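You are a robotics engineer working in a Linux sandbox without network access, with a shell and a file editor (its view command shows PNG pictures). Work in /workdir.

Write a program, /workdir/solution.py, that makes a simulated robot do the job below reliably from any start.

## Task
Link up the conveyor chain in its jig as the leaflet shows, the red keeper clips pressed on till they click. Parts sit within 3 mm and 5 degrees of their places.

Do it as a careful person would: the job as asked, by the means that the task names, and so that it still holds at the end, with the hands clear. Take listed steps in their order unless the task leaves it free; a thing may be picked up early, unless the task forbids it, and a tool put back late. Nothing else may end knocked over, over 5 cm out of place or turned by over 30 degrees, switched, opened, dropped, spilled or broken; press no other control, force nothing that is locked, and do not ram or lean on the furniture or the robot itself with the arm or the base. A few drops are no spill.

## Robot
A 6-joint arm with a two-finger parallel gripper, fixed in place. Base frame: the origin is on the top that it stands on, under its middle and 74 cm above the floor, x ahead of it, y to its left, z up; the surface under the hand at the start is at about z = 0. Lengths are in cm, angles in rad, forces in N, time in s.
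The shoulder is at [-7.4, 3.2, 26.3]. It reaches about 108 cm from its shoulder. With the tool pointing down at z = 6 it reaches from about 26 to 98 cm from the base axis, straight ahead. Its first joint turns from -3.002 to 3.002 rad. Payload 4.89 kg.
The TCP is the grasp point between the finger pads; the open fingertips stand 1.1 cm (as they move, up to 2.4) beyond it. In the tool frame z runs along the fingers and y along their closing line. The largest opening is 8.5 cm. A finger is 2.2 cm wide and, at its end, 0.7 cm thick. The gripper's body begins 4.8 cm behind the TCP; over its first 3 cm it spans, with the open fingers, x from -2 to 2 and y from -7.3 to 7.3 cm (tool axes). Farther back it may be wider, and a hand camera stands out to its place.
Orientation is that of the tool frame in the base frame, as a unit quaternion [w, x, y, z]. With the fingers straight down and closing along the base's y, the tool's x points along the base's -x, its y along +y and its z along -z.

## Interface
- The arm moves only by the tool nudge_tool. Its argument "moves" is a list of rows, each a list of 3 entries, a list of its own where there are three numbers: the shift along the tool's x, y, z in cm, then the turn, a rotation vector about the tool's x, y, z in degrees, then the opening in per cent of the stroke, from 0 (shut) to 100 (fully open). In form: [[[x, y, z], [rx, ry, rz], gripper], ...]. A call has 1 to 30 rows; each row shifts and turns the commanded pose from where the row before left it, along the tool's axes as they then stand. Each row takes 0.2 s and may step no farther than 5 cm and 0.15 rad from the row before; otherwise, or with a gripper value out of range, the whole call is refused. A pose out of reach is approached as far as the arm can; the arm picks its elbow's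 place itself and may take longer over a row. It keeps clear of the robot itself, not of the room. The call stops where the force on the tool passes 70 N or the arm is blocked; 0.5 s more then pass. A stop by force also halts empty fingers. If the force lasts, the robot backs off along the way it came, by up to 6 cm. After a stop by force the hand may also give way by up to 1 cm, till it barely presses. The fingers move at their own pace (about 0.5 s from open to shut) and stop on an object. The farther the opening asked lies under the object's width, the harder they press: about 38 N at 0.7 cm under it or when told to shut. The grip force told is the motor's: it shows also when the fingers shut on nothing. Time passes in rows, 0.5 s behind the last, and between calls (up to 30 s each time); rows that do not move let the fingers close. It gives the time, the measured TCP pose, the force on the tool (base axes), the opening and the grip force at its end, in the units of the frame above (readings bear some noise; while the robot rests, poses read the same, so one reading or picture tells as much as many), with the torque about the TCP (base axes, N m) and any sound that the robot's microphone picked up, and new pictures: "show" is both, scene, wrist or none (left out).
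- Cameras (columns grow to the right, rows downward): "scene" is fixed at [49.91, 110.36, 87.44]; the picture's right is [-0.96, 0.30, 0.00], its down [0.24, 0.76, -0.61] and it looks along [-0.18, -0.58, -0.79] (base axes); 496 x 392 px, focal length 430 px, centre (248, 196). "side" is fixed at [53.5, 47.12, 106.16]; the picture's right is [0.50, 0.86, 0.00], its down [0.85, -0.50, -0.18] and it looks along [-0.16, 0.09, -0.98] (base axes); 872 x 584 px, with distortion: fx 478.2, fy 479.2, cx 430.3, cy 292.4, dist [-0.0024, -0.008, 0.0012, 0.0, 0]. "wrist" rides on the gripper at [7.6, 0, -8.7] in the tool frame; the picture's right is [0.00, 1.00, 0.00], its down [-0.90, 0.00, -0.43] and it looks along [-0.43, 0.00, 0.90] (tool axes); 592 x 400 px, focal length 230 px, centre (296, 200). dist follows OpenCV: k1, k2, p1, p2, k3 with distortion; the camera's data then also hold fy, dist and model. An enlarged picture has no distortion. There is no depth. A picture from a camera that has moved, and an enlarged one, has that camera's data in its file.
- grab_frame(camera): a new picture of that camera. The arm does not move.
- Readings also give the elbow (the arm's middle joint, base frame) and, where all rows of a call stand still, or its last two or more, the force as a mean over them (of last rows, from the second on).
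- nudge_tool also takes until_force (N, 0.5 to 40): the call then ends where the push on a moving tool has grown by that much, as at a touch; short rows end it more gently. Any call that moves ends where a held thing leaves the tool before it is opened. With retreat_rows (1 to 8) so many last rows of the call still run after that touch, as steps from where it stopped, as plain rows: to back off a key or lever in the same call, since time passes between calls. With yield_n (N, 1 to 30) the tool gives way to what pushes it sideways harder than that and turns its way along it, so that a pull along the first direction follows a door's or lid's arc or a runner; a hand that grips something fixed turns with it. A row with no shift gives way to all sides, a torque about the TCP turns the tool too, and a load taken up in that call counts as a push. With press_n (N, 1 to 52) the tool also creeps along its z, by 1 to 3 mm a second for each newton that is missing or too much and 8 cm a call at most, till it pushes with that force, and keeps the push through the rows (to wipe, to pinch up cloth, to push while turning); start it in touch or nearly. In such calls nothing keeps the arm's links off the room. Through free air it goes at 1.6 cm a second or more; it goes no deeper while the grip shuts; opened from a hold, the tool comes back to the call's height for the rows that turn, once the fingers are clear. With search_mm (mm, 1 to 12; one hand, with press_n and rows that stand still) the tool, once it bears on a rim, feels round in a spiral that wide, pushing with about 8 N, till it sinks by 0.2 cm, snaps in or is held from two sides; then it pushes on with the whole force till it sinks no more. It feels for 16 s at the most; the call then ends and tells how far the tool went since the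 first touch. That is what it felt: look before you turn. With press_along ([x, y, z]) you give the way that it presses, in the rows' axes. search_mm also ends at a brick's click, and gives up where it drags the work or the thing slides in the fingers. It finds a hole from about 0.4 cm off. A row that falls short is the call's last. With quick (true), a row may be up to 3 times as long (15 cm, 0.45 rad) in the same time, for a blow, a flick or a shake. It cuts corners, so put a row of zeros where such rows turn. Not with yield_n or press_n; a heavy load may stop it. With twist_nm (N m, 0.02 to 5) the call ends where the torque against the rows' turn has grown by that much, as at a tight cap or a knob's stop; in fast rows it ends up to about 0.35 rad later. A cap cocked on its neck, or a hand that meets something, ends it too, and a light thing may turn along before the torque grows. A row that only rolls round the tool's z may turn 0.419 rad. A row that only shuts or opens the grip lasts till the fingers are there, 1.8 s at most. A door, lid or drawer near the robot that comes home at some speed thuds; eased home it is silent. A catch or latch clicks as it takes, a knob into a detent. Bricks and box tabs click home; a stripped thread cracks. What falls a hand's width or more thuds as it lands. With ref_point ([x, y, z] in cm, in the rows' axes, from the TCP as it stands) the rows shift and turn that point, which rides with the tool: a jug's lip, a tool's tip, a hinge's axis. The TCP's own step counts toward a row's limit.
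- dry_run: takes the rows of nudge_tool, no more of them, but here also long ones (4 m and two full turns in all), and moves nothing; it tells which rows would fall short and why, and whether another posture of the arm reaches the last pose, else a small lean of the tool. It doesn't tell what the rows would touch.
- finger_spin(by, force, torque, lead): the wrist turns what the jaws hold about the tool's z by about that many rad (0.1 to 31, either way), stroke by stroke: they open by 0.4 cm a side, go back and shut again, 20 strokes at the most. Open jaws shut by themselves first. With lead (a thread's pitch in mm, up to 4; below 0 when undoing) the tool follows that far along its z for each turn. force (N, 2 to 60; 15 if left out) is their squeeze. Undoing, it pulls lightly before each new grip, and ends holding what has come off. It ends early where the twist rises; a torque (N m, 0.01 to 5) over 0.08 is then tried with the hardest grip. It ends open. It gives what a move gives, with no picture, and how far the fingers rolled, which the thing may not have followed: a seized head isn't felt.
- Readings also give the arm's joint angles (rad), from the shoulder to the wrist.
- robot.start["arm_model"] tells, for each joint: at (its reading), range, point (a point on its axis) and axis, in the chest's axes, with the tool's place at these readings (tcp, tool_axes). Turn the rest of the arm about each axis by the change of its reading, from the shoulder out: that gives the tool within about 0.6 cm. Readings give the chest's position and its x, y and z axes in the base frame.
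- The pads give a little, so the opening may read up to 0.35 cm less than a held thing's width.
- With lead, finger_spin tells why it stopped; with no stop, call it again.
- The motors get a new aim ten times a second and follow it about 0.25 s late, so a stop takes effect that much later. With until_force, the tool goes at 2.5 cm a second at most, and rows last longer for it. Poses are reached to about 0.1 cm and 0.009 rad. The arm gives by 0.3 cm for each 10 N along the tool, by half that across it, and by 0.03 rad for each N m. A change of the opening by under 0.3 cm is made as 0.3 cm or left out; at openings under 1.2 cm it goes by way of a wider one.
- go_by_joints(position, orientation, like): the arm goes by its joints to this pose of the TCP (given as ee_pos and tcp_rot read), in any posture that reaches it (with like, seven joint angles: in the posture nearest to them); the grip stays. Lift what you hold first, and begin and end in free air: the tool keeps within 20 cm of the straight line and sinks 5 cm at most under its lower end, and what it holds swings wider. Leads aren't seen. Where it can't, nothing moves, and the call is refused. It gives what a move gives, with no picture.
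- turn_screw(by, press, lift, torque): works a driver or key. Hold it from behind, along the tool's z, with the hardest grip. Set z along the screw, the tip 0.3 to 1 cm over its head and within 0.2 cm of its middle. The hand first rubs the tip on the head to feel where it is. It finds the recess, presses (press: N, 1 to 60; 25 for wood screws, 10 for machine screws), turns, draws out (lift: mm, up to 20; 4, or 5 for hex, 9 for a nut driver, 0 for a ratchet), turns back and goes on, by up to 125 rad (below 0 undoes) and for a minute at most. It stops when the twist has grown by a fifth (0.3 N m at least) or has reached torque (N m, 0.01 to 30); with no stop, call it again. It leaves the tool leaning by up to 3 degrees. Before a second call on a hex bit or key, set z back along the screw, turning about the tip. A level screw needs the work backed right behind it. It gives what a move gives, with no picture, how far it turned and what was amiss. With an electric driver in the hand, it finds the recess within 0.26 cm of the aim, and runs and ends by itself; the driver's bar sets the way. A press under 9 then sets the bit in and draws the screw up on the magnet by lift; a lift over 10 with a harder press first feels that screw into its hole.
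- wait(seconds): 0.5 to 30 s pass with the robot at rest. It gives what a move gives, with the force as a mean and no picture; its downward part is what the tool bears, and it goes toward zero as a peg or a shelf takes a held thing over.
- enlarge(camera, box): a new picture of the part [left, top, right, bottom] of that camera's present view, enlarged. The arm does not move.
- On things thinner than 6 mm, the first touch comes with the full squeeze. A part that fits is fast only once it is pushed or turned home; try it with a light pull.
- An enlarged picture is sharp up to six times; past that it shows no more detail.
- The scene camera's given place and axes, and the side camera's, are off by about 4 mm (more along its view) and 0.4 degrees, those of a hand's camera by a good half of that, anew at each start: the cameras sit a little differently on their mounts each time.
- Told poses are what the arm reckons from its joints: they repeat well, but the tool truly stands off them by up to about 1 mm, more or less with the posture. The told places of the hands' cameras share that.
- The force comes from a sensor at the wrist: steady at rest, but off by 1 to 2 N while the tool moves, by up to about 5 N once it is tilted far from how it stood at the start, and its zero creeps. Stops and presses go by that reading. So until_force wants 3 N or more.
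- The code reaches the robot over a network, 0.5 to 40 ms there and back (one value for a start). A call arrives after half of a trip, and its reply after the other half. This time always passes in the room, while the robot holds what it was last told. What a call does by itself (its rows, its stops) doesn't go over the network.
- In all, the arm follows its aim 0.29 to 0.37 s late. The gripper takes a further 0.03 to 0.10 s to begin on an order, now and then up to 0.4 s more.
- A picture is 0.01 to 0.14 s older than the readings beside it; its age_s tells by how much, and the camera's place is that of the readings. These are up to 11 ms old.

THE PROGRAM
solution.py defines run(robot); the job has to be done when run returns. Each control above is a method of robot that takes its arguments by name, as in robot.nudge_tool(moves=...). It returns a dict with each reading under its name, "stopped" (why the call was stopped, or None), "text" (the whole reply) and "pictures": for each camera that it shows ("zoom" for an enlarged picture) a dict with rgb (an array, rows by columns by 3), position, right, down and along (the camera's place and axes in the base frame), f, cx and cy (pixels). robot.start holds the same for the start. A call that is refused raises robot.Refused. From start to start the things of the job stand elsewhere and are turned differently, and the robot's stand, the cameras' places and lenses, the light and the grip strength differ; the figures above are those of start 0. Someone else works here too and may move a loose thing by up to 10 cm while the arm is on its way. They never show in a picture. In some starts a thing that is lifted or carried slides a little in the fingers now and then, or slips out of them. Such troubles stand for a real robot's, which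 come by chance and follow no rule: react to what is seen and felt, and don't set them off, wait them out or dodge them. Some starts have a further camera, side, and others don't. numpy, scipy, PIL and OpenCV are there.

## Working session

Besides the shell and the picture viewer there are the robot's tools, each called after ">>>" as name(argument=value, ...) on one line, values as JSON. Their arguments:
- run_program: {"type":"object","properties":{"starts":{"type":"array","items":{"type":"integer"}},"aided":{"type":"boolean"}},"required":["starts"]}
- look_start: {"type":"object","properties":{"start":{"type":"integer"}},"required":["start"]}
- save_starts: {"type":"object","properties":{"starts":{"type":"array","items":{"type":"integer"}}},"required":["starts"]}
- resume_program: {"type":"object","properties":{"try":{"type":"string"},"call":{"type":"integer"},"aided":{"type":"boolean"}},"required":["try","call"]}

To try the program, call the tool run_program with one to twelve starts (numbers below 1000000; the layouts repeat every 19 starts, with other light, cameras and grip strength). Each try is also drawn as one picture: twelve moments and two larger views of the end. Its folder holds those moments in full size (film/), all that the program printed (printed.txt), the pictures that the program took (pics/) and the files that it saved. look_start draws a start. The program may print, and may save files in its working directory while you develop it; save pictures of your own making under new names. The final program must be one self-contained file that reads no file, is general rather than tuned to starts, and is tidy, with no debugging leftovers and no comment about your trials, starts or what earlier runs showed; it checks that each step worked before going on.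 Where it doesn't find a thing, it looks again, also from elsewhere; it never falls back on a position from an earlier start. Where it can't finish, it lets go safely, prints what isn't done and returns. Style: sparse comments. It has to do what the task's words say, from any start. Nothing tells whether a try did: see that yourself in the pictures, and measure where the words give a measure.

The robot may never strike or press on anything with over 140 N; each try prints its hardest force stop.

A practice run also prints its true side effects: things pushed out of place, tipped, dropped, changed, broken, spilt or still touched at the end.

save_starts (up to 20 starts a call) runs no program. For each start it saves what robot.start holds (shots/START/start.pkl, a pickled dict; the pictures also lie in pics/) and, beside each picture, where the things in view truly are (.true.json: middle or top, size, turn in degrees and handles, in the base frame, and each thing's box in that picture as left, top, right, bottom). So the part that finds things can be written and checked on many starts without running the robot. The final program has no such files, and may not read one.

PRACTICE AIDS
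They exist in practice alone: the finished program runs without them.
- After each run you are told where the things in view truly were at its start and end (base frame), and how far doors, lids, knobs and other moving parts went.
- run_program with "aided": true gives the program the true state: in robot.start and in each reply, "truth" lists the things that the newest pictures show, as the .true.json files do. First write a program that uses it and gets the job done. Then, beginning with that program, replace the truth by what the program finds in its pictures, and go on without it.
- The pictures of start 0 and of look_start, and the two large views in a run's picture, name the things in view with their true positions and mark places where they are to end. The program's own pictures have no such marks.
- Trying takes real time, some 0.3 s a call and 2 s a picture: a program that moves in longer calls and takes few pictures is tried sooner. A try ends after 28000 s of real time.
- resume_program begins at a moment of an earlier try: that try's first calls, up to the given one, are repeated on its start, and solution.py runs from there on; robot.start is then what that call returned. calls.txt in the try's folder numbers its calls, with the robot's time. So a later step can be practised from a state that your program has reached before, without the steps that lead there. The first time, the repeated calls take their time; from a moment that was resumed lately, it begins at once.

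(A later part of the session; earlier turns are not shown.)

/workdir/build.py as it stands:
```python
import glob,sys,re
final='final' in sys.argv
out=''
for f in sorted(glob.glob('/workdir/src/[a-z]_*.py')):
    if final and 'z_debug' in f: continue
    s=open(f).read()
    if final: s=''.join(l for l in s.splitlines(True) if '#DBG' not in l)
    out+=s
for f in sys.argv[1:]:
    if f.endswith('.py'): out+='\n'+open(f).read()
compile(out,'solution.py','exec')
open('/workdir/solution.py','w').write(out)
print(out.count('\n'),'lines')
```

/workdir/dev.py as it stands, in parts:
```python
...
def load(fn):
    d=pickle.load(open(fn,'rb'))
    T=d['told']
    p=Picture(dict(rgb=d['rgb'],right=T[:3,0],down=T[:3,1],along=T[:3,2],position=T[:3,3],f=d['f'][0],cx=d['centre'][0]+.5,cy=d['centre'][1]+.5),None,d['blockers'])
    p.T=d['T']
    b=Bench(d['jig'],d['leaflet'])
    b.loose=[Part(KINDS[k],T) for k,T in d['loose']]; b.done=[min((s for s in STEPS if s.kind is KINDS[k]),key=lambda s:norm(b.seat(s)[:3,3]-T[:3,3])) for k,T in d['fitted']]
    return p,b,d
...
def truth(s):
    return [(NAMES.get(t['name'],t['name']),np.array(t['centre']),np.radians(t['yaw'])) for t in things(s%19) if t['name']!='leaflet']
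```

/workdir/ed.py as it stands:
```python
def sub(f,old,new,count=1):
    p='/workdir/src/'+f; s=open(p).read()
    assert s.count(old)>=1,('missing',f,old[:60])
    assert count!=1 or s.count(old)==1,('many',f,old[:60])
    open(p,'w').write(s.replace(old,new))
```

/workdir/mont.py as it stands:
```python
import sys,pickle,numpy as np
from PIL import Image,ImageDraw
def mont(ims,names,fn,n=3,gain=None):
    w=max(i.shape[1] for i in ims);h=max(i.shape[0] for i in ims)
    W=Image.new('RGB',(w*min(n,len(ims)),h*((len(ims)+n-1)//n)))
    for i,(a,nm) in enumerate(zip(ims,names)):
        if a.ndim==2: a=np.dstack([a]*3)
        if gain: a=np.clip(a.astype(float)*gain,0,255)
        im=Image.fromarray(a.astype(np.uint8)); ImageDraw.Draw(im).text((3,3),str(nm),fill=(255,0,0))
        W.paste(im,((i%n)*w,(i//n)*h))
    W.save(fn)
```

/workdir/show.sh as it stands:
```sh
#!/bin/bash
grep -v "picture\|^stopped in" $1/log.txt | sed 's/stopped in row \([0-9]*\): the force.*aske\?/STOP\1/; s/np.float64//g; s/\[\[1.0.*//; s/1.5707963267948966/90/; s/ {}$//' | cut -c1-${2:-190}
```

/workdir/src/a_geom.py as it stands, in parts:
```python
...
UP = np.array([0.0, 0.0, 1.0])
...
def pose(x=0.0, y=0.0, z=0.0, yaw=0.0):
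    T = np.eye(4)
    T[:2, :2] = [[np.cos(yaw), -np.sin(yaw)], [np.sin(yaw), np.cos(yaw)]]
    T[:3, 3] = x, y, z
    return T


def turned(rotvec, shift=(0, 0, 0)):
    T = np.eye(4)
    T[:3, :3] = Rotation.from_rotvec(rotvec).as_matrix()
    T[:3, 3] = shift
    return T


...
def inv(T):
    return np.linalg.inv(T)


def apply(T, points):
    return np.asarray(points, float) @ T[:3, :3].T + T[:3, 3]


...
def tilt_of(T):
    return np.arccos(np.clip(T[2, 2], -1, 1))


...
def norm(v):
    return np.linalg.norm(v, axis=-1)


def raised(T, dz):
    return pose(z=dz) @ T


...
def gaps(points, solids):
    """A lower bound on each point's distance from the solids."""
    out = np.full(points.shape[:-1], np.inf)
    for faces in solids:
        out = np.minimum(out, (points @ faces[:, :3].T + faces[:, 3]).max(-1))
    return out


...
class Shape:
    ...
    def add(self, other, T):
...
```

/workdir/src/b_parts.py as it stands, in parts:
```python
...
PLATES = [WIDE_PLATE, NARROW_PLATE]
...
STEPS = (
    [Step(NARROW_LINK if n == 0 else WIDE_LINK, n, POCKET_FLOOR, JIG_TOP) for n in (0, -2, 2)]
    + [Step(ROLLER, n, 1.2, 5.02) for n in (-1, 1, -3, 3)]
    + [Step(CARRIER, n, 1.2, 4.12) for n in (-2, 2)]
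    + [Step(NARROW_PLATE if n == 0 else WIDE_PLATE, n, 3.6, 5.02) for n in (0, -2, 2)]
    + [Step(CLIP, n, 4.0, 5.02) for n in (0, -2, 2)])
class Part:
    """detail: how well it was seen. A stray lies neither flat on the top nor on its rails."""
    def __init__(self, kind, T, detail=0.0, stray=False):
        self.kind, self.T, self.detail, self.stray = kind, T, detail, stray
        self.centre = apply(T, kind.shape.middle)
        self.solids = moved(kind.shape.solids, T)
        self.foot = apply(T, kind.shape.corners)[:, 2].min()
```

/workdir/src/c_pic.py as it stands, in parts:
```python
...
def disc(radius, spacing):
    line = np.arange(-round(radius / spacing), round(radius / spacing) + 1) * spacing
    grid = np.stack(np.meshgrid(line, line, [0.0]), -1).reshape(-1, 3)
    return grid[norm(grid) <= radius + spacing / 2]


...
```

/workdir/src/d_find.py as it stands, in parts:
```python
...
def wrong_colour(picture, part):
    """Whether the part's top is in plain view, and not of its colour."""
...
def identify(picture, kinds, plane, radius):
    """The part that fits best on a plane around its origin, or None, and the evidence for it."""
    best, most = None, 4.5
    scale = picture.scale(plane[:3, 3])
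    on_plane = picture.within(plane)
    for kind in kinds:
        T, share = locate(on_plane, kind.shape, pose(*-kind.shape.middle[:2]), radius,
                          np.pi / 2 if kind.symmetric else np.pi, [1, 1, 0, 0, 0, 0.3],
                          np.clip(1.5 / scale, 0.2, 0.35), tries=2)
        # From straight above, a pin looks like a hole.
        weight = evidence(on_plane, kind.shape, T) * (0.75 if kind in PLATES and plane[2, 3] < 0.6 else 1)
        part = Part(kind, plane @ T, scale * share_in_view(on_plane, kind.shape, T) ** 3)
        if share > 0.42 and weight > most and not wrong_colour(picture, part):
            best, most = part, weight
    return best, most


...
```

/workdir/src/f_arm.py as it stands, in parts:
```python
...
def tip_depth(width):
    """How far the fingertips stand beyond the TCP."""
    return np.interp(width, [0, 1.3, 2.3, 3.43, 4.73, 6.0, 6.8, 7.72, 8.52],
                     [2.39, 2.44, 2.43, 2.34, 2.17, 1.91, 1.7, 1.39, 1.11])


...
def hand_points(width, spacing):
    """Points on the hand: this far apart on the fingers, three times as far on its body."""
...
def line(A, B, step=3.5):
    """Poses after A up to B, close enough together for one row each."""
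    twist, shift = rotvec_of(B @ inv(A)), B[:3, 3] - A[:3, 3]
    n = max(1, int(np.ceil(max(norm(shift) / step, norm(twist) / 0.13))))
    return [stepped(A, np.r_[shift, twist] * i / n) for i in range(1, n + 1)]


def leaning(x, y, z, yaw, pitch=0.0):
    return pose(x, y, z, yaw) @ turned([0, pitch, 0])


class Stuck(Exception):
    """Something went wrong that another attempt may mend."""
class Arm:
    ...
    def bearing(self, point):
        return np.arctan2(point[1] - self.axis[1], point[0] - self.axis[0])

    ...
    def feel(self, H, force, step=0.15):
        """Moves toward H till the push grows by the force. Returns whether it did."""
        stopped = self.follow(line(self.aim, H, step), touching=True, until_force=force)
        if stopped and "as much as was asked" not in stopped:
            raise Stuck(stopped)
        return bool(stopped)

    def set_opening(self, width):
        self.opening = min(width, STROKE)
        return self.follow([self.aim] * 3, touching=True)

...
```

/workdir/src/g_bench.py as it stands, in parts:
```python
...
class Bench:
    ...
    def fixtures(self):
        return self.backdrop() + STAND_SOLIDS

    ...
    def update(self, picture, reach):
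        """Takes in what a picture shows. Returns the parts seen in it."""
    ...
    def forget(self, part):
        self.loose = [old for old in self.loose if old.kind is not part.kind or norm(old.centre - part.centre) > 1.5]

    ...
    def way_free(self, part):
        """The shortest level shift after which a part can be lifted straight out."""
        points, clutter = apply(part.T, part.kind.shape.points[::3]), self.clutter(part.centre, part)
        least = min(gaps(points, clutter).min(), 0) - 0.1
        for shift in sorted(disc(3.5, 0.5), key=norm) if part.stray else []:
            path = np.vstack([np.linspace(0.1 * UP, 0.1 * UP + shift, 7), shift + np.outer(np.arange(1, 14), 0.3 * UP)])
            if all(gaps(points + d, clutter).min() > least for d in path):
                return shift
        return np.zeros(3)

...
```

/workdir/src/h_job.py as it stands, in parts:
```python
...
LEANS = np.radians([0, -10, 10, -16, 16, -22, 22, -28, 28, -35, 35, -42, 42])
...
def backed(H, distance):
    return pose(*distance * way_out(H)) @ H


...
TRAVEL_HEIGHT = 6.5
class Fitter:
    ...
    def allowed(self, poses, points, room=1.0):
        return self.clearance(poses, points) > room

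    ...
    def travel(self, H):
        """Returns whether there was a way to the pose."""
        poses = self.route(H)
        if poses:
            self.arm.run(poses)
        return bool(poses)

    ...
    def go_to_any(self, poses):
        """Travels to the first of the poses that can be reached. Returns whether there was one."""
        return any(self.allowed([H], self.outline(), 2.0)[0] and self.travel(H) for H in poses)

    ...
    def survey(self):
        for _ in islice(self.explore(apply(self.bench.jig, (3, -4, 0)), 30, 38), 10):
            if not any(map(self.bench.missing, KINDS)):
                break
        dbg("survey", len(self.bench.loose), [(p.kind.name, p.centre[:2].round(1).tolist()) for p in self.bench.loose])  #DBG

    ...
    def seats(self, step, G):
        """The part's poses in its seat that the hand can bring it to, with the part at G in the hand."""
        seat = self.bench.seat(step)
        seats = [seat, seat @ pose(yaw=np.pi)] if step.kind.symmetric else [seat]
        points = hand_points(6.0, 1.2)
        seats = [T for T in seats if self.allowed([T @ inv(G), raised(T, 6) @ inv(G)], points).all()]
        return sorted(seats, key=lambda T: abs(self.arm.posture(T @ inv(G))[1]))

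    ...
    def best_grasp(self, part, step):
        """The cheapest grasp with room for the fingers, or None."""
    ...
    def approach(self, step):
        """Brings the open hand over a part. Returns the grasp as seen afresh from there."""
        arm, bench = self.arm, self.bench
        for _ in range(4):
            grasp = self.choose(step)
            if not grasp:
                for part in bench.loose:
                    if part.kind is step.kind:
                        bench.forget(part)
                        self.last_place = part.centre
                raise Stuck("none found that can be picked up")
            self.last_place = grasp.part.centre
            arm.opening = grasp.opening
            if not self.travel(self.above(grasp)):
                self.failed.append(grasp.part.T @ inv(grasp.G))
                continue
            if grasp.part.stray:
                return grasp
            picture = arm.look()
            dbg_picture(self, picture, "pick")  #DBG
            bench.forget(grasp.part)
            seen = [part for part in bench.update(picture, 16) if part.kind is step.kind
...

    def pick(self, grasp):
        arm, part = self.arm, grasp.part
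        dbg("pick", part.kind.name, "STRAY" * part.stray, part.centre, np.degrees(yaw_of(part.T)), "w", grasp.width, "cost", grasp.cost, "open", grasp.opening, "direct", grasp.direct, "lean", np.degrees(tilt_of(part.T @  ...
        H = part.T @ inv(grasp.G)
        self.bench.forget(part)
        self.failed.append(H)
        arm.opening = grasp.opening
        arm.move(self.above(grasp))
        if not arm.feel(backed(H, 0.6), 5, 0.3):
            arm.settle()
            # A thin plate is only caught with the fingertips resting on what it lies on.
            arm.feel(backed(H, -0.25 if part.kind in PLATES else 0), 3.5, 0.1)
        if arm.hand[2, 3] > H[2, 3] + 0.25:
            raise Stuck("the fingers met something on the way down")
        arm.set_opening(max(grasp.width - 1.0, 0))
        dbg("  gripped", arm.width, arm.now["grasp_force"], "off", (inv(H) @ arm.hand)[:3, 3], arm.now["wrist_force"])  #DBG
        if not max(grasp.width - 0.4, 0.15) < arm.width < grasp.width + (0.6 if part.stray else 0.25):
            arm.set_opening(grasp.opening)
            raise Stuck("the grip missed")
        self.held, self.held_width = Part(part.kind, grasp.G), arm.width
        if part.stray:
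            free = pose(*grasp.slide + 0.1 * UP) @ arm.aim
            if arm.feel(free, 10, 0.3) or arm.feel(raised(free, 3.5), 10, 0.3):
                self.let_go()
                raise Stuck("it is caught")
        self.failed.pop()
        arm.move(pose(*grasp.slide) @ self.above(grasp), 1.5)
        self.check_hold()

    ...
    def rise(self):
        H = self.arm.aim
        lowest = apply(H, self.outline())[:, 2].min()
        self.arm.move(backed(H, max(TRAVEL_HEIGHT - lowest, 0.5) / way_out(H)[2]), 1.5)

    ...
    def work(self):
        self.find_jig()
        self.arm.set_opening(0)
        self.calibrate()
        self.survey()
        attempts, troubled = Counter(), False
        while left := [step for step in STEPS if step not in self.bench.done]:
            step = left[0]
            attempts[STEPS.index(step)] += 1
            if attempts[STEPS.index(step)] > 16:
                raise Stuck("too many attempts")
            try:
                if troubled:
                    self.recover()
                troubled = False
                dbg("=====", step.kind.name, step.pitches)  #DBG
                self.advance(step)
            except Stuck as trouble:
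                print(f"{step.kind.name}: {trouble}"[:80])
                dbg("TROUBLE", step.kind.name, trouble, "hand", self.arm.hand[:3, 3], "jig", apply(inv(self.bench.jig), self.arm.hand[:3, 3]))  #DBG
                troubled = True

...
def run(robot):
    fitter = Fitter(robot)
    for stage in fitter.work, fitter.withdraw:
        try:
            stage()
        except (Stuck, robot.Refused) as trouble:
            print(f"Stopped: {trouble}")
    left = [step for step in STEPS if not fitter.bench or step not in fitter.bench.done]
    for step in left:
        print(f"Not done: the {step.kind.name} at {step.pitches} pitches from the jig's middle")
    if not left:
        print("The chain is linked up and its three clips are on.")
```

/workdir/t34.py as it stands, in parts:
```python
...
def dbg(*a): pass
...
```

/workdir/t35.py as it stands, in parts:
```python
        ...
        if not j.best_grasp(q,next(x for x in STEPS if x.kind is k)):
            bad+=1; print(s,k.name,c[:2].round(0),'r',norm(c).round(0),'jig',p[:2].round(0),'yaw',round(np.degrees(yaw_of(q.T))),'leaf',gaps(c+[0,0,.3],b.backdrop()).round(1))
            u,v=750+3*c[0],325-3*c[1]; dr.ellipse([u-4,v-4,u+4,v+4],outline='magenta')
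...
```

View /workdir/tmp/a.png

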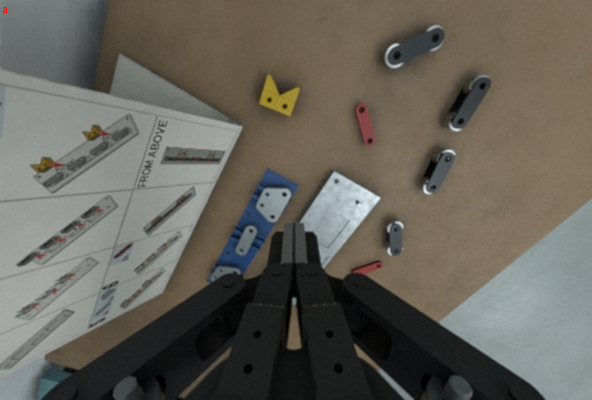

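```bash
cd /workdir; cat > t39.py <<'E'
exec(open('dev.py').read())
good=0; t0=time.time()
for run_ in sorted(glob.glob('runs/019_*')+glob.glob('runs/022_*')+glob.glob('runs/017_*')):
    s=int(run_.split('start')[1]); tr=truth(s); out=[]
    for f in sorted(glob.glob(f'{run_}/p0[01]*survey.pkl')):
        p,b,d=load(f); b.loose=[]
        if b.done: continue
        for q in b.update(p,41.8):
            n,c,y=min(tr,key=lambda t:norm(t[1][:2]-q.centre[:2]))
            e=norm(c[:2]-q.centre[:2])
            if n!=q.kind.name or e>1: out.append(f'{f[-14:-11]} {q.kind.name} for {n} e{e:.1f}')
            else: good+=1
    if out: print(run_[5:],out)
print(good,time.time()-t0)
E
(python t39.py > tmp/o1.txt &) ; sleep 5; python - <<'E'
from ed import sub
sub('d_find.py','''    best, most = None, 4.5
    scale''','''    best, most = None, 0.0
    scale''')
sub('d_find.py','''(0.75 if kind in PLATES''','''(0.68 if kind in PLATES''')
sub('d_find.py','''        if share > 0.42 and weight > most and not wrong_colour(picture, part):
            best, most = part, weight
''','''        if weight > most and not wrong_colour(picture, part):
            best, most = part if share > 0.39 and weight > 4.5 else None, weight
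''')
E
timeout 560 python t39.py; cat tmp/o1.txt
```

```text
017_start39 ['010 narrow side plate for roller link e2.2']
017_start45 ['012 wide side plate for narrow side plate e1.2']
019_start24 ['008 roller link for wide pin link e1.6']
019_start38 ['009 narrow pin link for wide pin link e1.1']
603 328.71111130714417
```

```bash
cd /workdir; sleep 20; cat tmp/o1.txt; ./show.sh runs/022_start45 200 | grep -A8 TROUBLE | grep -v "call\|lined\|down\|jig error"| head -30
```

```text
017_start39 ['010 narrow side plate for roller link e2.2']
017_start45 ['008 wide side plate for wide pin link e0.2', '012 wide side plate for narrow side plate e1.2']
019_start24 ['008 roller link for wide pin link e1.6']
022_start37 ['011 narrow side plate for roller link e1.3', '011 narrow side plate for roller link e1.3']
579 336.3309533596039
[233| 517] TROUBLE wide side plate stopped in row 5: the held thing left the tool; the commanded pose is now the measured one hand [ 8.41 65.59  8.61] jig [10.564 14.076  8.622]
[234| 518] ===== wide side plate 2
[237| 545]   search [('wide side plate', (24.5))] [ 9.02  65.422  1.432] jig [10.396 13.466  1.444] tilt 0.247
[238| 556] pick wide side plate  [ 9.005 65.492  1.388] 79.781 w 4.74 cost 0.0 open 5.44 direct True lean 0.0 askew 0.0 slide [0. 0. 0.]
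[242| 561]   gripped 4.72 29.1 off [-0.023  0.001 -0.096] [-0.7, -1.6, 4.4]
[244| 563] TROUBLE wide side plate stopped in row 5: the held thing left the tool; the commanded pose is now the measured one hand [21.28 65.18  8.69] jig [10.157  1.206  8.702]
[245| 564] ===== wide side plate 2
[248| 587]   search [('wide side plate', (17.1))] [20.814 65.276  4.665] jig [10.253  1.672  4.676] tilt 19.008
[249| 593] pick wide side plate STRAY [20.814 65.276  4.665] 88.486 w 4.74 cost 2.105 open 5.44 direct False lean 19.008 askew 0.0 slide [0. 0. 0.]
[253| 597]   gripped 4.72 29.8 off [-0.011  0.002 -0.108] [-0.7, -0.2, 1.2]
--
[317| 725] TROUBLE keeper clip the grip missed hand [49.   63.42  2.65] jig [  8.404 -26.514   2.662]
[318| 726] ===== keeper clip 2
[321| 747]   search [('keeper clip', (19.0))] [55.449 57.233  0.49 ] jig [  2.218 -32.965   0.502] tilt 0.325
[322| 770] pick keeper clip  [55.471 57.273  0.438] 39.087 w 1.77 cost 0.0 open 3.37 direct True lean 0.0 askew 0.0 slide [0. 0. 0.]
[326| 784]   gripped 1.8 28.8 off [-0.024  0.003 -0.094] [-0.1, -0.2, 0.1]
[329| 794]   in hand [-0.011  0.039  0.144] [-0.025 -0.137 -0.15 ] share 0.666
```

```bash
cd /workdir; python - <<'E'
from ed import sub
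sub('h_job.py','''            if not grasp:
                for part in bench.loose:
                    if part.kind is step.kind:
                        bench.forget(part)
                        self.last_place = part.centre
                raise Stuck("none found that can be picked up")
''','''            if not grasp:
                for part in bench.loose:
                    if part.kind is step.kind:
                        bench.forget(part)
                        self.last_place = part.centre
                        if self.drag(part, step):
                            break
                raise Stuck("none found that can be picked up")
''')
sub('h_job.py','''    def pick(self, grasp):
''','''    def drag(self, part, step):
        """Slides a part under the shut fingers to where it can be gripped. Returns whether there was a way."""
        arm, bench = self.arm, self.bench
        clutter, hand = bench.clutter(part.centre) + bench.fixtures(), hand_points(0.0, 1.2)
        face = apply(part.T, (0, *part.kind.face))
        touches = [leaning(*face, yaw, lean) @ pose(z=tip_depth(0) + 1.1 * np.tan(abs(lean)))
                   for lean, yaw in product(LEANS, np.radians(np.arange(0, 360, 20)))]
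        touches = [H for H in touches if self.allowed([H, backed(H, 7)], hand, 0.2).all()
                   and gaps(apply(backed(H, 0.3), hand), clutter + part.solids).min() > 0]
        for shift in sorted(disc(10, 2.5), key=norm)[5:]:
            if not (touches and part.passes(np.linspace(0 * shift, shift, 12), clutter)
                    and self.best_grasp(Part(part.kind, pose(*0.7 * shift) @ part.T, stray=part.stray), step)):
                continue
            for H in touches:
                arm.opening = 0
                if self.allowed(line(H, pose(*shift) @ H), hand, 0.2).all() and self.travel(backed(H, 7)):
                    dbg("  DRAG", part.kind.name, part.centre, shift, np.degrees(tilt_of(H)))  #DBG
                    arm.feel(backed(H, -0.7), 7, 0.2)
                    arm.feel(pose(*shift) @ arm.aim, 20, 0.5)
                    self.rise()
                    return True
        return False

    def pick(self, grasp):
''')
sub('b_parts.py','''        self.foot = apply(T, kind.shape.corners)[:, 2].min()
''','''        self.foot = apply(T, kind.shape.corners)[:, 2].min()

    def passes(self, shifts, solids):
        """Whether the part, shifted so, stays as clear of the solids as it is now."""
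        points = apply(self.T, self.kind.shape.points[::3])
        least = min(gaps(points, solids).min(), 0) - 0.1
        return all(gaps(points + shift, solids).min() > least for shift in shifts)
''')
sub('g_bench.py','''        points, clutter = apply(part.T, part.kind.shape.points[::3]), self.clutter(part.centre, part)
        least = min(gaps(points, clutter).min(), 0) - 0.1
        for shift in sorted(disc(3.5, 0.5), key=norm) if part.stray else []:
            path = np.vstack([np.linspace(0.1 * UP, 0.1 * UP + shift, 7), shift + np.outer(np.arange(1, 14), 0.3 * UP)])
            if all(gaps(points + d, clutter).min() > least for d in path):
                return shift
''','''        clutter = self.clutter(part.centre, part)
        for shift in sorted(disc(3.5, 0.5), key=norm) if part.stray else []:
            if part.passes([*np.linspace(0.1 * UP, 0.1 * UP + shift, 7),
                            *shift + np.outer(np.arange(1, 14), 0.3 * UP)], clutter):
                return shift
''')
sub('h_job.py','''            except Stuck as trouble:
                print(f"{step.kind.name}: {trouble}"[:80])
''','''            except Exception as trouble:
                print(f"{step.kind.name}: {trouble}".split(";")[0])
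                if not isinstance(trouble, Stuck): dbg("CRASH", __import__("traceback").format_exc())  #DBG
''')
sub('h_job.py','''        except (Stuck, robot.Refused) as trouble:
            print(f"Stopped: {trouble}")
''','''        except Exception as trouble:
            print(f"Stopped: {trouble}")
            dbg("CRASH", __import__("traceback").format_exc())  #DBG
''')
s=open('t35.py').read()
s=s.replace("bad+=1; print(","b.loose=[]; j.arm.aim=pose(*apply(b.jig,(0,-10,12)),j.arm.bearing(b.jig[:3,3])); j.arm.feel=lambda *a:0; j.arm.run=lambda *a:0; t1=time.time(); ok=j.drag(q,next(x for x in STEPS if x.kind is k))\n            bad+=1; print(ok,round(time.time()-t1),")
open('t35.py','w').write(s)
E
sed -i 's/<100:/<200:/' t35.py; python t35.py 1 | tail -30
```

```text
r 20.929644048573785 103.07948389471107 leaflet [3.7, 3.8, 3.9, 4.1, 4.4, 5.0, 5.4, 5.4]
False 0 15 vee carrier [31. 14.] r 34.0 jig [-23.  31.] yaw 165 leaf 5.7
False 0 15 roller link [32. 19.] r 37.0 jig [-23.  36.] yaw 149 leaf 5.0
False 0 11 keeper clip [ 14. -19.] r 23.0 jig [41. -8.] yaw -169 leaf 30.8
False 4 12 vee carrier [23. 16.] r 28.0 jig [-32.  28.] yaw -143 leaf 7.0
True 0 12 keeper clip [24. 10.] r 26.0 jig [-31.  22.] yaw 94 leaf 6.0
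False 4 15 vee carrier [29. 14.] r 33.0 jig [-25.  32.] yaw -65 leaf 7.4
True 1 12 roller link [26.  9.] r 27.0 jig [-29.  21.] yaw 68 leaf 4.5
True 0 18 vee carrier [  2. -26.] r 27.0 jig [-29. -25.] yaw 87 leaf 49.5
True 2 16 keeper clip [ 12. -22.] r 25.0 jig [44. -5.] yaw -124 leaf 28.3
False 0 11 vee carrier [ 13. -17.] r 22.0 jig [ 41. -10.] yaw 73 leaf 32.5
True 1 18 vee carrier [  7. -24.] r 25.0 jig [-31. -20.] yaw -106 leaf 44.7
True 0 6 vee carrier [24. 14.] r 28.0 jig [-31.  27.] yaw 66 leaf 6.1
False 0 11 vee carrier [ 14. -18.] r 23.0 jig [41. -9.] yaw 76 leaf 31.6
True 1 11 keeper clip [ 82. -52.] r 97.0 jig [-28.  25.] yaw 10 leaf 7.3
False 25 6 roller link [22. 16.] r 27.0 jig [-33.  28.] yaw 154 leaf 7.7
False 0 16 roller link [ 14. -18.] r 23.0 jig [ 41. -10.] yaw 81 leaf 33.2
1245 16
```

```bash
cd /workdir; cat > exp5.py <<'E'
_rng = np.random.default_rng()
_fit, _choose, _feel = Fitter.fit, Fitter.choose, Arm.feel
_once = set()
P_DROP, P_DRAG, P_SOFT = 0.33, 0.05, 0.25
def fit(self, step):
    arm = self.arm
    if step not in _once and _rng.random() < P_DROP:
        _once.add(step)
        seat = self.seats(step, self.held.T)[0]
        for _ in range(20):
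            d = _rng.normal(0, 1, 2) * _rng.choice([1.0, 3.0, 6.0])
            T = pose(*d) @ raised(seat, TRAVEL_HEIGHT - step.seat) @ pose(yaw=_rng.normal(0, 0.5)) @ turned(np.r_[_rng.normal(0, .08, 2), 0])
            if self.go_to_any([raised(T, 0.5) @ inv(self.held.T)]): break
        dbg("INJECT drop", step.kind.name, step.pitches, "jig", apply(inv(self.bench.jig), T[:3, 3]))
        arm.set_opening(self.held_width + 1.2)
        arm.set_opening(0)
        raise Stuck("injected drop")
    return _fit(self, step)
def choose(self, step):
    if ("drag", step) not in _once and not any(p.stray for p in self.bench.loose) and step.kind not in PLATES:
        _once.add(("drag", step))
        if _rng.random() < P_DRAG:
            dbg("INJECT drag")
            return None
    return _choose(self, step)
def feel(self, H, force, step=0.15):
    if force == 28 and _rng.random() < P_SOFT:
        dbg("INJECT soft")
        return True
    return _feel(self, H, force, step)
Fitter.fit, Fitter.choose, Arm.feel = fit, choose, feel
E
python - <<'E'
exec(open('/workdir/dev.py').read())
print(hash(STEPS[0]) is not None)
E
cat > ev.sh <<'E'
#!/bin/bash
for d in "$@"; do echo "## $d"; grep -E "INJECT|TROUBLE|SLID|RETRY|NOT WHERE|NOTHING|STRAY|  search \[\(|forgot|UNSEATED|PRESS|DRAG|CRASH|Error" $d/log.txt | sed 's/np.float64//g; s/stopped in row.*left the tool.*one hand/SLIP/; s/  */ /g; s/^\[ *\([0-9]*\)| *[0-9]*\]/\1/; s/open .*lean/lean/' | cut -c1-${W:-150}; done
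E
chmod +x ev.sh
```

```text
Traceback (most recent call last):
  File "<stdin>", line 2, in <module>
TypeError: unhashable type: 'list'
```

```bash
cd /workdir; sed -i 's/if step not in _once/if STEPS.index(step) not in _once/; s/_once.add(step)/_once.add(STEPS.index(step))/; s/("drag", step)/("drag", STEPS.index(step))/g' exp5.py; python build.py exp5.py; rm -rf runs/00* runs/01[0-4]_*; df -h . | tail -1
```

```text
1925 lines
/dev/vda        252G  3.8G   78G   5% /
```

>>> run_program(starts=[37,20,21,22,23,25])

```text
start 37: the program ran to its end; ended at 1609 s after 822 calls; force stops 1, the hardest at 70 N; side effects: none; picture: runs/023_start37/film.png
truly, at the start (base frame, cm): wide pin link middle [22.1, -26.4, 2.1], turned -9.0 degrees; wide side plate middle [41.6, -44.4, 1.4], turned -96.0 degrees; narrow pin link middle [8.3, -41.8, 2.1], turned -130.0 degrees; narrow side plate middle [41.4, -55.2, 1.4], turned -87.0 degrees; wide pin link middle [8.2, -28.7, 2.1], turned -84.0 degrees; wide side plate middle [40.8, -65.0, 1.4], turned -87.0 degrees; black roller link middle [19.2, -84.2, 1.2], turned -72.0 degrees; black roller link middle [23.1, -94.2, 1.2], turned -79.0 degrees; black roller link middle [16.7, -70.1, 1.2], turned -50.0 degrees; black roller link middle [35.0, -95.5, 1.2], turned 53.0 degrees; yellow vee carrier middle [38.7, -20.9, 1.2], turned -81.0 degrees; yellow vee carrier middle [47.9, -81.2, 1.2], turned -171.0 degrees; red keeper clip middle [15.9, -60.7, 0.5], turned -126.0 degrees; red keeper clip middle [19.9, -47.1, 0.5], turned -81.0 degrees; red keeper clip middle [34.1, -84.2, 0.5], turned -38.0 degrees
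truly, at the end (base frame, cm): wide pin link middle [28.7, -44.9, 2.9], turned -90.0 degrees; wide side plate middle [28.7, -65.1, 3.8], turned -90.0 degrees; narrow pin link middle [27.5, -55.0, 2.9], turned -90.0 degrees; narrow side plate middle [27.5, -55.0, 3.8], turned 90.0 degrees; wide pin link middle [28.7, -65.2, 2.9], turned -90.0 degrees; wide side plate middle [28.7, -44.9, 3.8], turned -90.0 degrees; black roller link middle [27.5, -60.1, 2.4], turned -90.0 degrees; black roller link middle [27.5, -39.8, 2.4], turned -91.0 degrees; black roller link middle [27.5, -49.9, 2.4], turned -90.0 degrees; black roller link middle [27.5, -70.2, 2.4], turned 90.0 degrees; yellow vee carrier middle [31.1, -65.1, 2.4], turned -90.0 degrees; yellow vee carrier middle [31.1, -44.8, 2.4], turned -90.0 degrees; red keeper clip middle [27.5, -55.0, 4.5], turned 90.0 degrees; red keeper clip middle [27.5, -44.9, 4.5], turned -90.0 degrees; red keeper clip middle [27.5, -65.2, 4.5], turned 90.0 degrees; leaflet middle [61.0, -53.5, 13.3], turned -91.0 degrees
narrow pin link: none found that can be picked up
narrow pin link: injected drop
roller link: injected drop
roller link: the grip missed
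roller link: the grip missed
roller link: injected drop
roller link: injected drop
roller link: stopped in row 8: the held thing left the tool
vee carrier: injected drop
wide side plate: injected drop
wide side plate: stopped in row 5: the held thing left the tool
keeper clip: injected drop
keeper clip: injected drop
The chain is linked up and its three clips are on.

start 20: the program ran to its end; ended at 1074 s after 573 calls; force stops 0; side effects: none; picture: runs/023_start20/film.png
truly, at the start (base frame, cm): wide pin link middle [46.6, 11.0, 2.1], turned 100.0 degrees; wide side plate middle [60.5, -2.5, 1.4], turned -45.0 degrees; narrow pin link middle [31.9, -10.3, 2.1], turned -147.0 degrees; narrow side plate middle [67.0, -10.7, 1.4], turned -45.0 degrees; wide pin link middle [30.2, -22.9, 2.1], turned -157.0 degrees; wide side plate middle [75.3, -17.3, 1.4], turned -45.0 degrees; black roller link middle [54.9, -50.1, 1.2], turned 33.0 degrees; black roller link middle [72.3, -41.6, 1.2], turned 170.0 degrees; black roller link middle [52.4, -29.8, 1.2], turned -69.0 degrees; black roller link middle [91.1, -44.9, 1.2], turned 55.0 degrees; yellow vee carrier middle [54.4, 16.6, 1.2], turned -166.0 degrees; yellow vee carrier middle [84.8, -27.2, 1.2], turned 68.0 degrees; red keeper clip middle [54.4, -38.6, 0.5], turned 34.0 degrees; red keeper clip middle [67.0, -50.0, 0.5], turned 174.0 degrees; red keeper clip middle [72.7, -6.9, 0.5], turned -65.0 degrees
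truly, at the end (base frame, cm): wide pin link middle [52.0, -11.4, 2.9], turned -45.0 degrees; wide side plate middle [52.0, -11.5, 3.8], turned -45.0 degrees; narrow pin link middle [58.4, -19.4, 2.9], turned -45.0 degrees; narrow side plate middle [58.4, -19.4, 3.8], turned -45.0 degrees; wide pin link middle [66.4, -25.8, 2.9], turned -45.0 degrees; wide side plate middle [66.4, -25.7, 3.8], turned -45.0 degrees; black roller link middle [47.6, -8.7, 2.4], turned 134.0 degrees; black roller link middle [62.0, -23.0, 2.4], turned 135.0 degrees; black roller link middle [54.7, -15.9, 2.4], turned -44.0 degrees; black roller link middle [69.1, -30.2, 2.4], turned -45.0 degrees; yellow vee carrier middle [53.7, -9.7, 2.4], turned -45.0 degrees; yellow vee carrier middle [68.2, -24.0, 2.4], turned -45.0 degrees; red keeper clip middle [58.4, -19.4, 4.5], turned -45.0 degrees; red keeper clip middle [51.1, -12.3, 4.5], turned 135.0 degrees; red keeper clip middle [65.6, -26.6, 4.5], turned 135.0 degrees; leaflet middle [81.2, 3.4, 13.3], turned -45.0 degrees
roller link: none found that can be picked up
roller link: stopped in row 6: the held thing left the tool
roller link: injected drop
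vee carrier: injected drop
wide side plate: injected drop
keeper clip: none found that can be picked up
keeper clip: stopped in row 6: the held thing left the tool
The chain is linked up and its three clips are on.

start 21: the program ran to its end; ended at 1247 s after 671 calls; force stops 0; side effects: none; picture: runs/023_start21/film.png
truly, at the start (base frame, cm): wide pin link middle [46.1, -31.8, 2.1], turned 110.0 degrees; wide side plate middle [44.5, 1.0, 1.4], turned 0.0 degrees; narrow pin link middle [20.6, -3.7, 2.1], turned 60.0 degrees; narrow side plate middle [56.5, -0.5, 1.4], turned -1.0 degrees; wide pin link middle [29.0, -5.8, 2.1], turned -106.0 degrees; wide side plate middle [65.5, 1.0, 1.4], turned 0.0 degrees; black roller link middle [69.1, -29.7, 1.2], turned -18.0 degrees; black roller link middle [60.2, -23.5, 1.2], turned -70.0 degrees; black roller link middle [91.0, -12.9, 1.2], turned 124.0 degrees; black roller link middle [93.2, 4.1, 1.2], turned -17.0 degrees; yellow vee carrier middle [43.7, -20.7, 1.2], turned 66.0 degrees; yellow vee carrier middle [85.2, -3.5, 1.2], turned -102.0 degrees; red keeper clip middle [34.7, -18.2, 0.5], turned -24.0 degrees; red keeper clip middle [71.2, -22.1, 0.5], turned -9.0 degrees; red keeper clip middle [70.6, -38.8, 0.5], turned -148.0 degrees
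truly, at the end (base frame, cm): wide pin link middle [44.8, -11.3, 2.9], turned 0.0 degrees; wide side plate middle [44.8, -11.3, 3.8], turned 0.0 degrees; narrow pin link middle [55.0, -12.5, 2.9], turned 180.0 degrees; narrow side plate middle [55.0, -12.6, 3.8], turned 0.0 degrees; wide pin link middle [65.2, -11.3, 2.9], turned 0.0 degrees; wide side plate middle [65.2, -11.3, 3.8], turned 0.0 degrees; black roller link middle [60.1, -12.5, 2.4], turned 0.0 degrees; black roller link middle [49.9, -12.5, 2.4], turned 180.0 degrees; black roller link middle [39.8, -12.5, 2.4], turned 179.0 degrees; black roller link middle [70.2, -12.5, 2.4], turned 0.0 degrees; yellow vee carrier middle [44.9, -8.8, 2.4], turned 0.0 degrees; yellow vee carrier middle [65.2, -8.9, 2.4], turned 0.0 degrees; red keeper clip middle [65.2, -12.5, 4.5], turned 0.0 degrees; red keeper clip middle [55.0, -12.5, 4.5], turned 0.0 degrees; red keeper clip middle [44.9, -12.5, 4.5], turned -180.0 degrees; leaflet middle [63.4, 17.2, 13.3], turned -1.0 degrees
narrow pin link: injected drop
roller link: injected drop
vee carrier: stopped in row 6: the held thing left the tool
vee carrier: stopped in row 6: the held thing left the tool
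narrow side plate: injected drop
wide side plate: stopped in row 2: the held thing left the tool
keeper clip: the grip missed
keeper clip: injected drop
keeper clip: injected drop
The chain is linked up and its three clips are on.

start 22: the program ran to its end; ended at 1184 s after 627 calls; force stops 0; side effects: none; picture: runs/023_start22/film.png
truly, at the start (base frame, cm): wide pin link middle [34.7, 3.9, 2.1], turned 145.0 degrees; wide side plate middle [34.3, 28.7, 1.4], turned 45.0 degrees; narrow pin link middle [21.2, 24.4, 2.1], turned 57.0 degrees; narrow side plate middle [41.8, 35.5, 1.4], turned 49.0 degrees; wide pin link middle [27.4, 17.4, 2.1], turned 159.0 degrees; wide side plate middle [49.1, 43.5, 1.4], turned 45.0 degrees; black roller link middle [81.6, 46.6, 1.2], turned 20.0 degrees; black roller link middle [73.4, 28.1, 1.2], turned 18.0 degrees; black roller link middle [65.2, 58.5, 1.2], turned -168.0 degrees; black roller link middle [74.1, 40.2, 1.2], turned 159.0 degrees; yellow vee carrier middle [47.9, 2.0, 1.2], turned -62.0 degrees; yellow vee carrier middle [59.1, 49.5, 1.2], turned 36.0 degrees; red keeper clip middle [55.9, 13.9, 0.5], turned 124.0 degrees; red keeper clip middle [71.7, 50.1, 0.5], turned -143.0 degrees; red keeper clip middle [87.2, 38.5, 0.5], turned -143.0 degrees; leaflet middle [29.1, 51.1, 13.3], turned 45.0 degrees
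truly, at the end (base frame, cm): wide pin link middle [43.2, 20.2, 2.9], turned 44.0 degrees; wide side plate middle [34.3, 28.7, 1.4], turned 46.0 degrees; narrow pin link middle [51.3, 26.5, 2.9], turned 45.0 degrees; narrow side plate middle [57.0, 24.4, 0.2], turned 69.0 degrees; wide pin link middle [57.6, 34.5, 2.9], turned 45.0 degrees; wide side plate middle [49.0, 43.6, 1.4], turned 43.0 degrees; black roller link middle [62.0, 37.3, 2.4], turned 45.0 degrees; black roller link middle [47.7, 22.9, 2.4], turned 45.0 degrees; black roller link middle [40.5, 15.8, 2.4], turned -135.0 degrees; black roller link middle [54.8, 30.1, 2.4], turned -135.0 degrees; yellow vee carrier middle [41.5, 22.0, 2.4], turned -135.0 degrees; yellow vee carrier middle [55.8, 36.3, 2.4], turned -135.0 degrees; red keeper clip middle [55.9, 13.9, 0.5], turned 124.0 degrees; red keeper clip middle [71.7, 50.1, 0.5], turned -143.0 degrees; red keeper clip middle [87.2, 38.5, 0.5], turned -143.0 degrees; leaflet middle [29.1, 51.1, 13.3], turned 45.0 degrees
wide pin link: injected drop
vee carrier: injected drop
vee carrier: injected drop
narrow side plate: injected drop
narrow side plate: it is no longer where it was
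narrow side plate: it is no longer where it was
narrow side plate: it is no longer where it was
narrow side plate: it is no longer where it was
narrow side plate: it is no longer where it was
narrow side plate: it is no longer where it was
narrow side plate: it is no longer where it was
narrow side plate: it is no longer where it was
narrow side plate: it is no longer where it was
narrow side plate: it is no longer where it was
narrow side plate: it is no longer where it was
narrow side plate: it is no longer where it was
narrow side plate: it is no longer where it was
narrow side plate: it is no longer where it was
narrow side plate: it is no longer where it was
Stopped: too many attempts
Not done: the narrow side plate at 0 pitches from the jig's middle
Not done: the wide side plate at -2 pitches from the jig's middle
Not done: the wide side plate at 2 pitches from the jig's middle
Not done: the keeper clip at 0 pitches from the jig's middle
Not done: the keeper clip at -2 pitches from the jig's middle
Not done: the keeper clip at 2 pitches from the jig's middle

start 23: the program ran to its end; ended at 962 s after 502 calls; force stops 0; side effects: none; picture: runs/023_start23/film.png
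truly, at the start (base frame, cm): wide pin link middle [37.2, -31.6, 2.1], turned -168.0 degrees; wide side plate middle [60.5, -2.5, 1.4], turned -45.0 degrees; narrow pin link middle [55.8, 18.2, 2.1], turned 1.0 degrees; narrow side plate middle [67.5, -10.6, 1.4], turned -46.0 degrees; wide pin link middle [46.5, 7.8, 2.1], turned 62.0 degrees; wide side plate middle [75.3, -17.3, 1.4], turned -45.0 degrees; black roller link middle [69.8, -41.5, 1.2], turned 106.0 degrees; black roller link middle [66.4, -52.2, 1.2], turned 174.0 degrees; black roller link middle [50.4, -27.9, 1.2], turned 96.0 degrees; black roller link middle [82.4, -37.4, 1.2], turned -121.0 degrees; yellow vee carrier middle [29.8, -18.7, 1.2], turned -39.0 degrees; yellow vee carrier middle [84.7, -26.6, 1.2], turned -170.0 degrees; red keeper clip middle [70.7, -3.7, 0.5], turned -63.0 degrees; red keeper clip middle [38.8, 2.5, 0.5], turned 8.0 degrees; red keeper clip middle [59.9, -36.6, 0.5], turned 84.0 degrees; leaflet middle [83.0, 3.8, 13.3], turned -44.0 degrees
truly, at the end (base frame, cm): wide pin link middle [52.0, -11.5, 2.9], turned -45.0 degrees; wide side plate middle [66.4, -25.7, 3.8], turned -45.0 degrees; narrow pin link middle [58.3, -19.5, 2.9], turned -45.0 degrees; narrow side plate middle [58.3, -19.5, 3.8], turned 135.0 degrees; wide pin link middle [66.4, -25.7, 2.9], turned -45.0 degrees; wide side plate middle [52.0, -11.4, 3.8], turned -45.0 degrees; black roller link middle [61.9, -23.0, 2.4], turned -45.0 degrees; black roller link middle [69.1, -30.2, 2.4], turned 135.0 degrees; black roller link middle [54.7, -15.9, 2.4], turned 135.0 degrees; black roller link middle [47.6, -8.7, 2.4], turned 134.0 degrees; yellow vee carrier middle [53.7, -9.7, 2.4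], turned -46.0 degrees; yellow vee carrier middle [68.1, -24.0, 2.4], turned -45.0 degrees; red keeper clip middle [65.5, -26.6, 4.5], turned -45.0 degrees; red keeper clip middle [51.1, -12.3, 4.5], turned -45.0 degrees; red keeper clip middle [58.3, -19.5, 4.5], turned 135.0 degrees; leaflet middle [83.0, 3.8, 13.3], turned -44.0 degrees
wide pin link: injected drop
roller link: injected drop
roller link: injected drop
wide side plate: injected drop
keeper clip: injected drop
The chain is linked up and its three clips are on.

start 25: the program ran to its end; ended at 1506 s after 704 calls; force stops 0; side effects: none; picture: runs/023_start25/film.png
truly, at the start (base frame, cm): wide pin link middle [32.3, -30.9, 2.1], turned -92.0 degrees; wide side plate middle [44.5, 1.0, 1.4], turned 0.0 degrees; narrow pin link middle [38.1, -23.5, 2.1], turned -96.0 degrees; narrow side plate middle [53.5, 1.6, 1.4], turned 2.0 degrees; wide pin link middle [28.3, -7.8, 2.1], turned -119.0 degrees; wide side plate middle [65.5, 1.0, 1.4], turned 0.0 degrees; black roller link middle [80.0, -31.6, 1.2], turned -115.0 degrees; black roller link middle [77.4, -21.3, 1.2], turned -11.0 degrees; black roller link middle [88.4, -16.3, 1.2], turned 4.0 degrees; black roller link middle [86.3, -1.4, 1.2], turned -63.0 degrees; yellow vee carrier middle [32.4, 4.0, 1.2], turned -156.0 degrees; yellow vee carrier middle [85.2, 10.5, 1.2], turned 36.0 degrees; red keeper clip middle [65.3, -34.1, 0.5], turned 83.0 degrees; red keeper clip middle [74.5, 0.5, 0.5], turned 121.0 degrees; red keeper clip middle [47.3, -25.8, 0.5], turned 162.0 degrees; leaflet middle [51.4, 21.1, 13.3], turned 0.0 degrees
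truly, at the end (base frame, cm): wide pin link middle [44.9, -11.3, 2.9], turned 0.0 degrees; wide side plate middle [44.8, -11.3, 3.8], turned 0.0 degrees; narrow pin link middle [55.0, -12.5, 2.9], turned 0.0 degrees; narrow side plate middle [55.0, -12.6, 3.8], turned 0.0 degrees; wide pin link middle [65.2, -11.3, 2.9], turned 0.0 degrees; wide side plate middle [65.2, -11.3, 3.8], turned 0.0 degrees; black roller link middle [49.9, -12.5, 2.4], turned 180.0 degrees; black roller link middle [60.1, -12.6, 2.4], turned 0.0 degrees; black roller link middle [39.8, -12.5, 2.4], turned 0.0 degrees; black roller link middle [70.3, -12.5, 2.4], turned -180.0 degrees; yellow vee carrier middle [65.2, -8.9, 2.4], turned 0.0 degrees; yellow vee carrier middle [44.9, -8.8, 2.4], turned 0.0 degrees; red keeper clip middle [44.9, -12.5, 4.5], turned 180.0 degrees; red keeper clip middle [65.2, -12.5, 4.5], turned 180.0 degrees; red keeper clip middle [55.0, -12.5, 4.5], turned 180.0 degrees; leaflet middle [51.4, 21.1, 13.3], turned 0.0 degrees
narrow pin link: injected drop
narrow pin link: the grip missed
narrow pin link: it is no longer where it was
wide pin link: injected drop
vee carrier: none found that can be picked up
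keeper clip: injected drop
The chain is linked up and its three clips are on.
```

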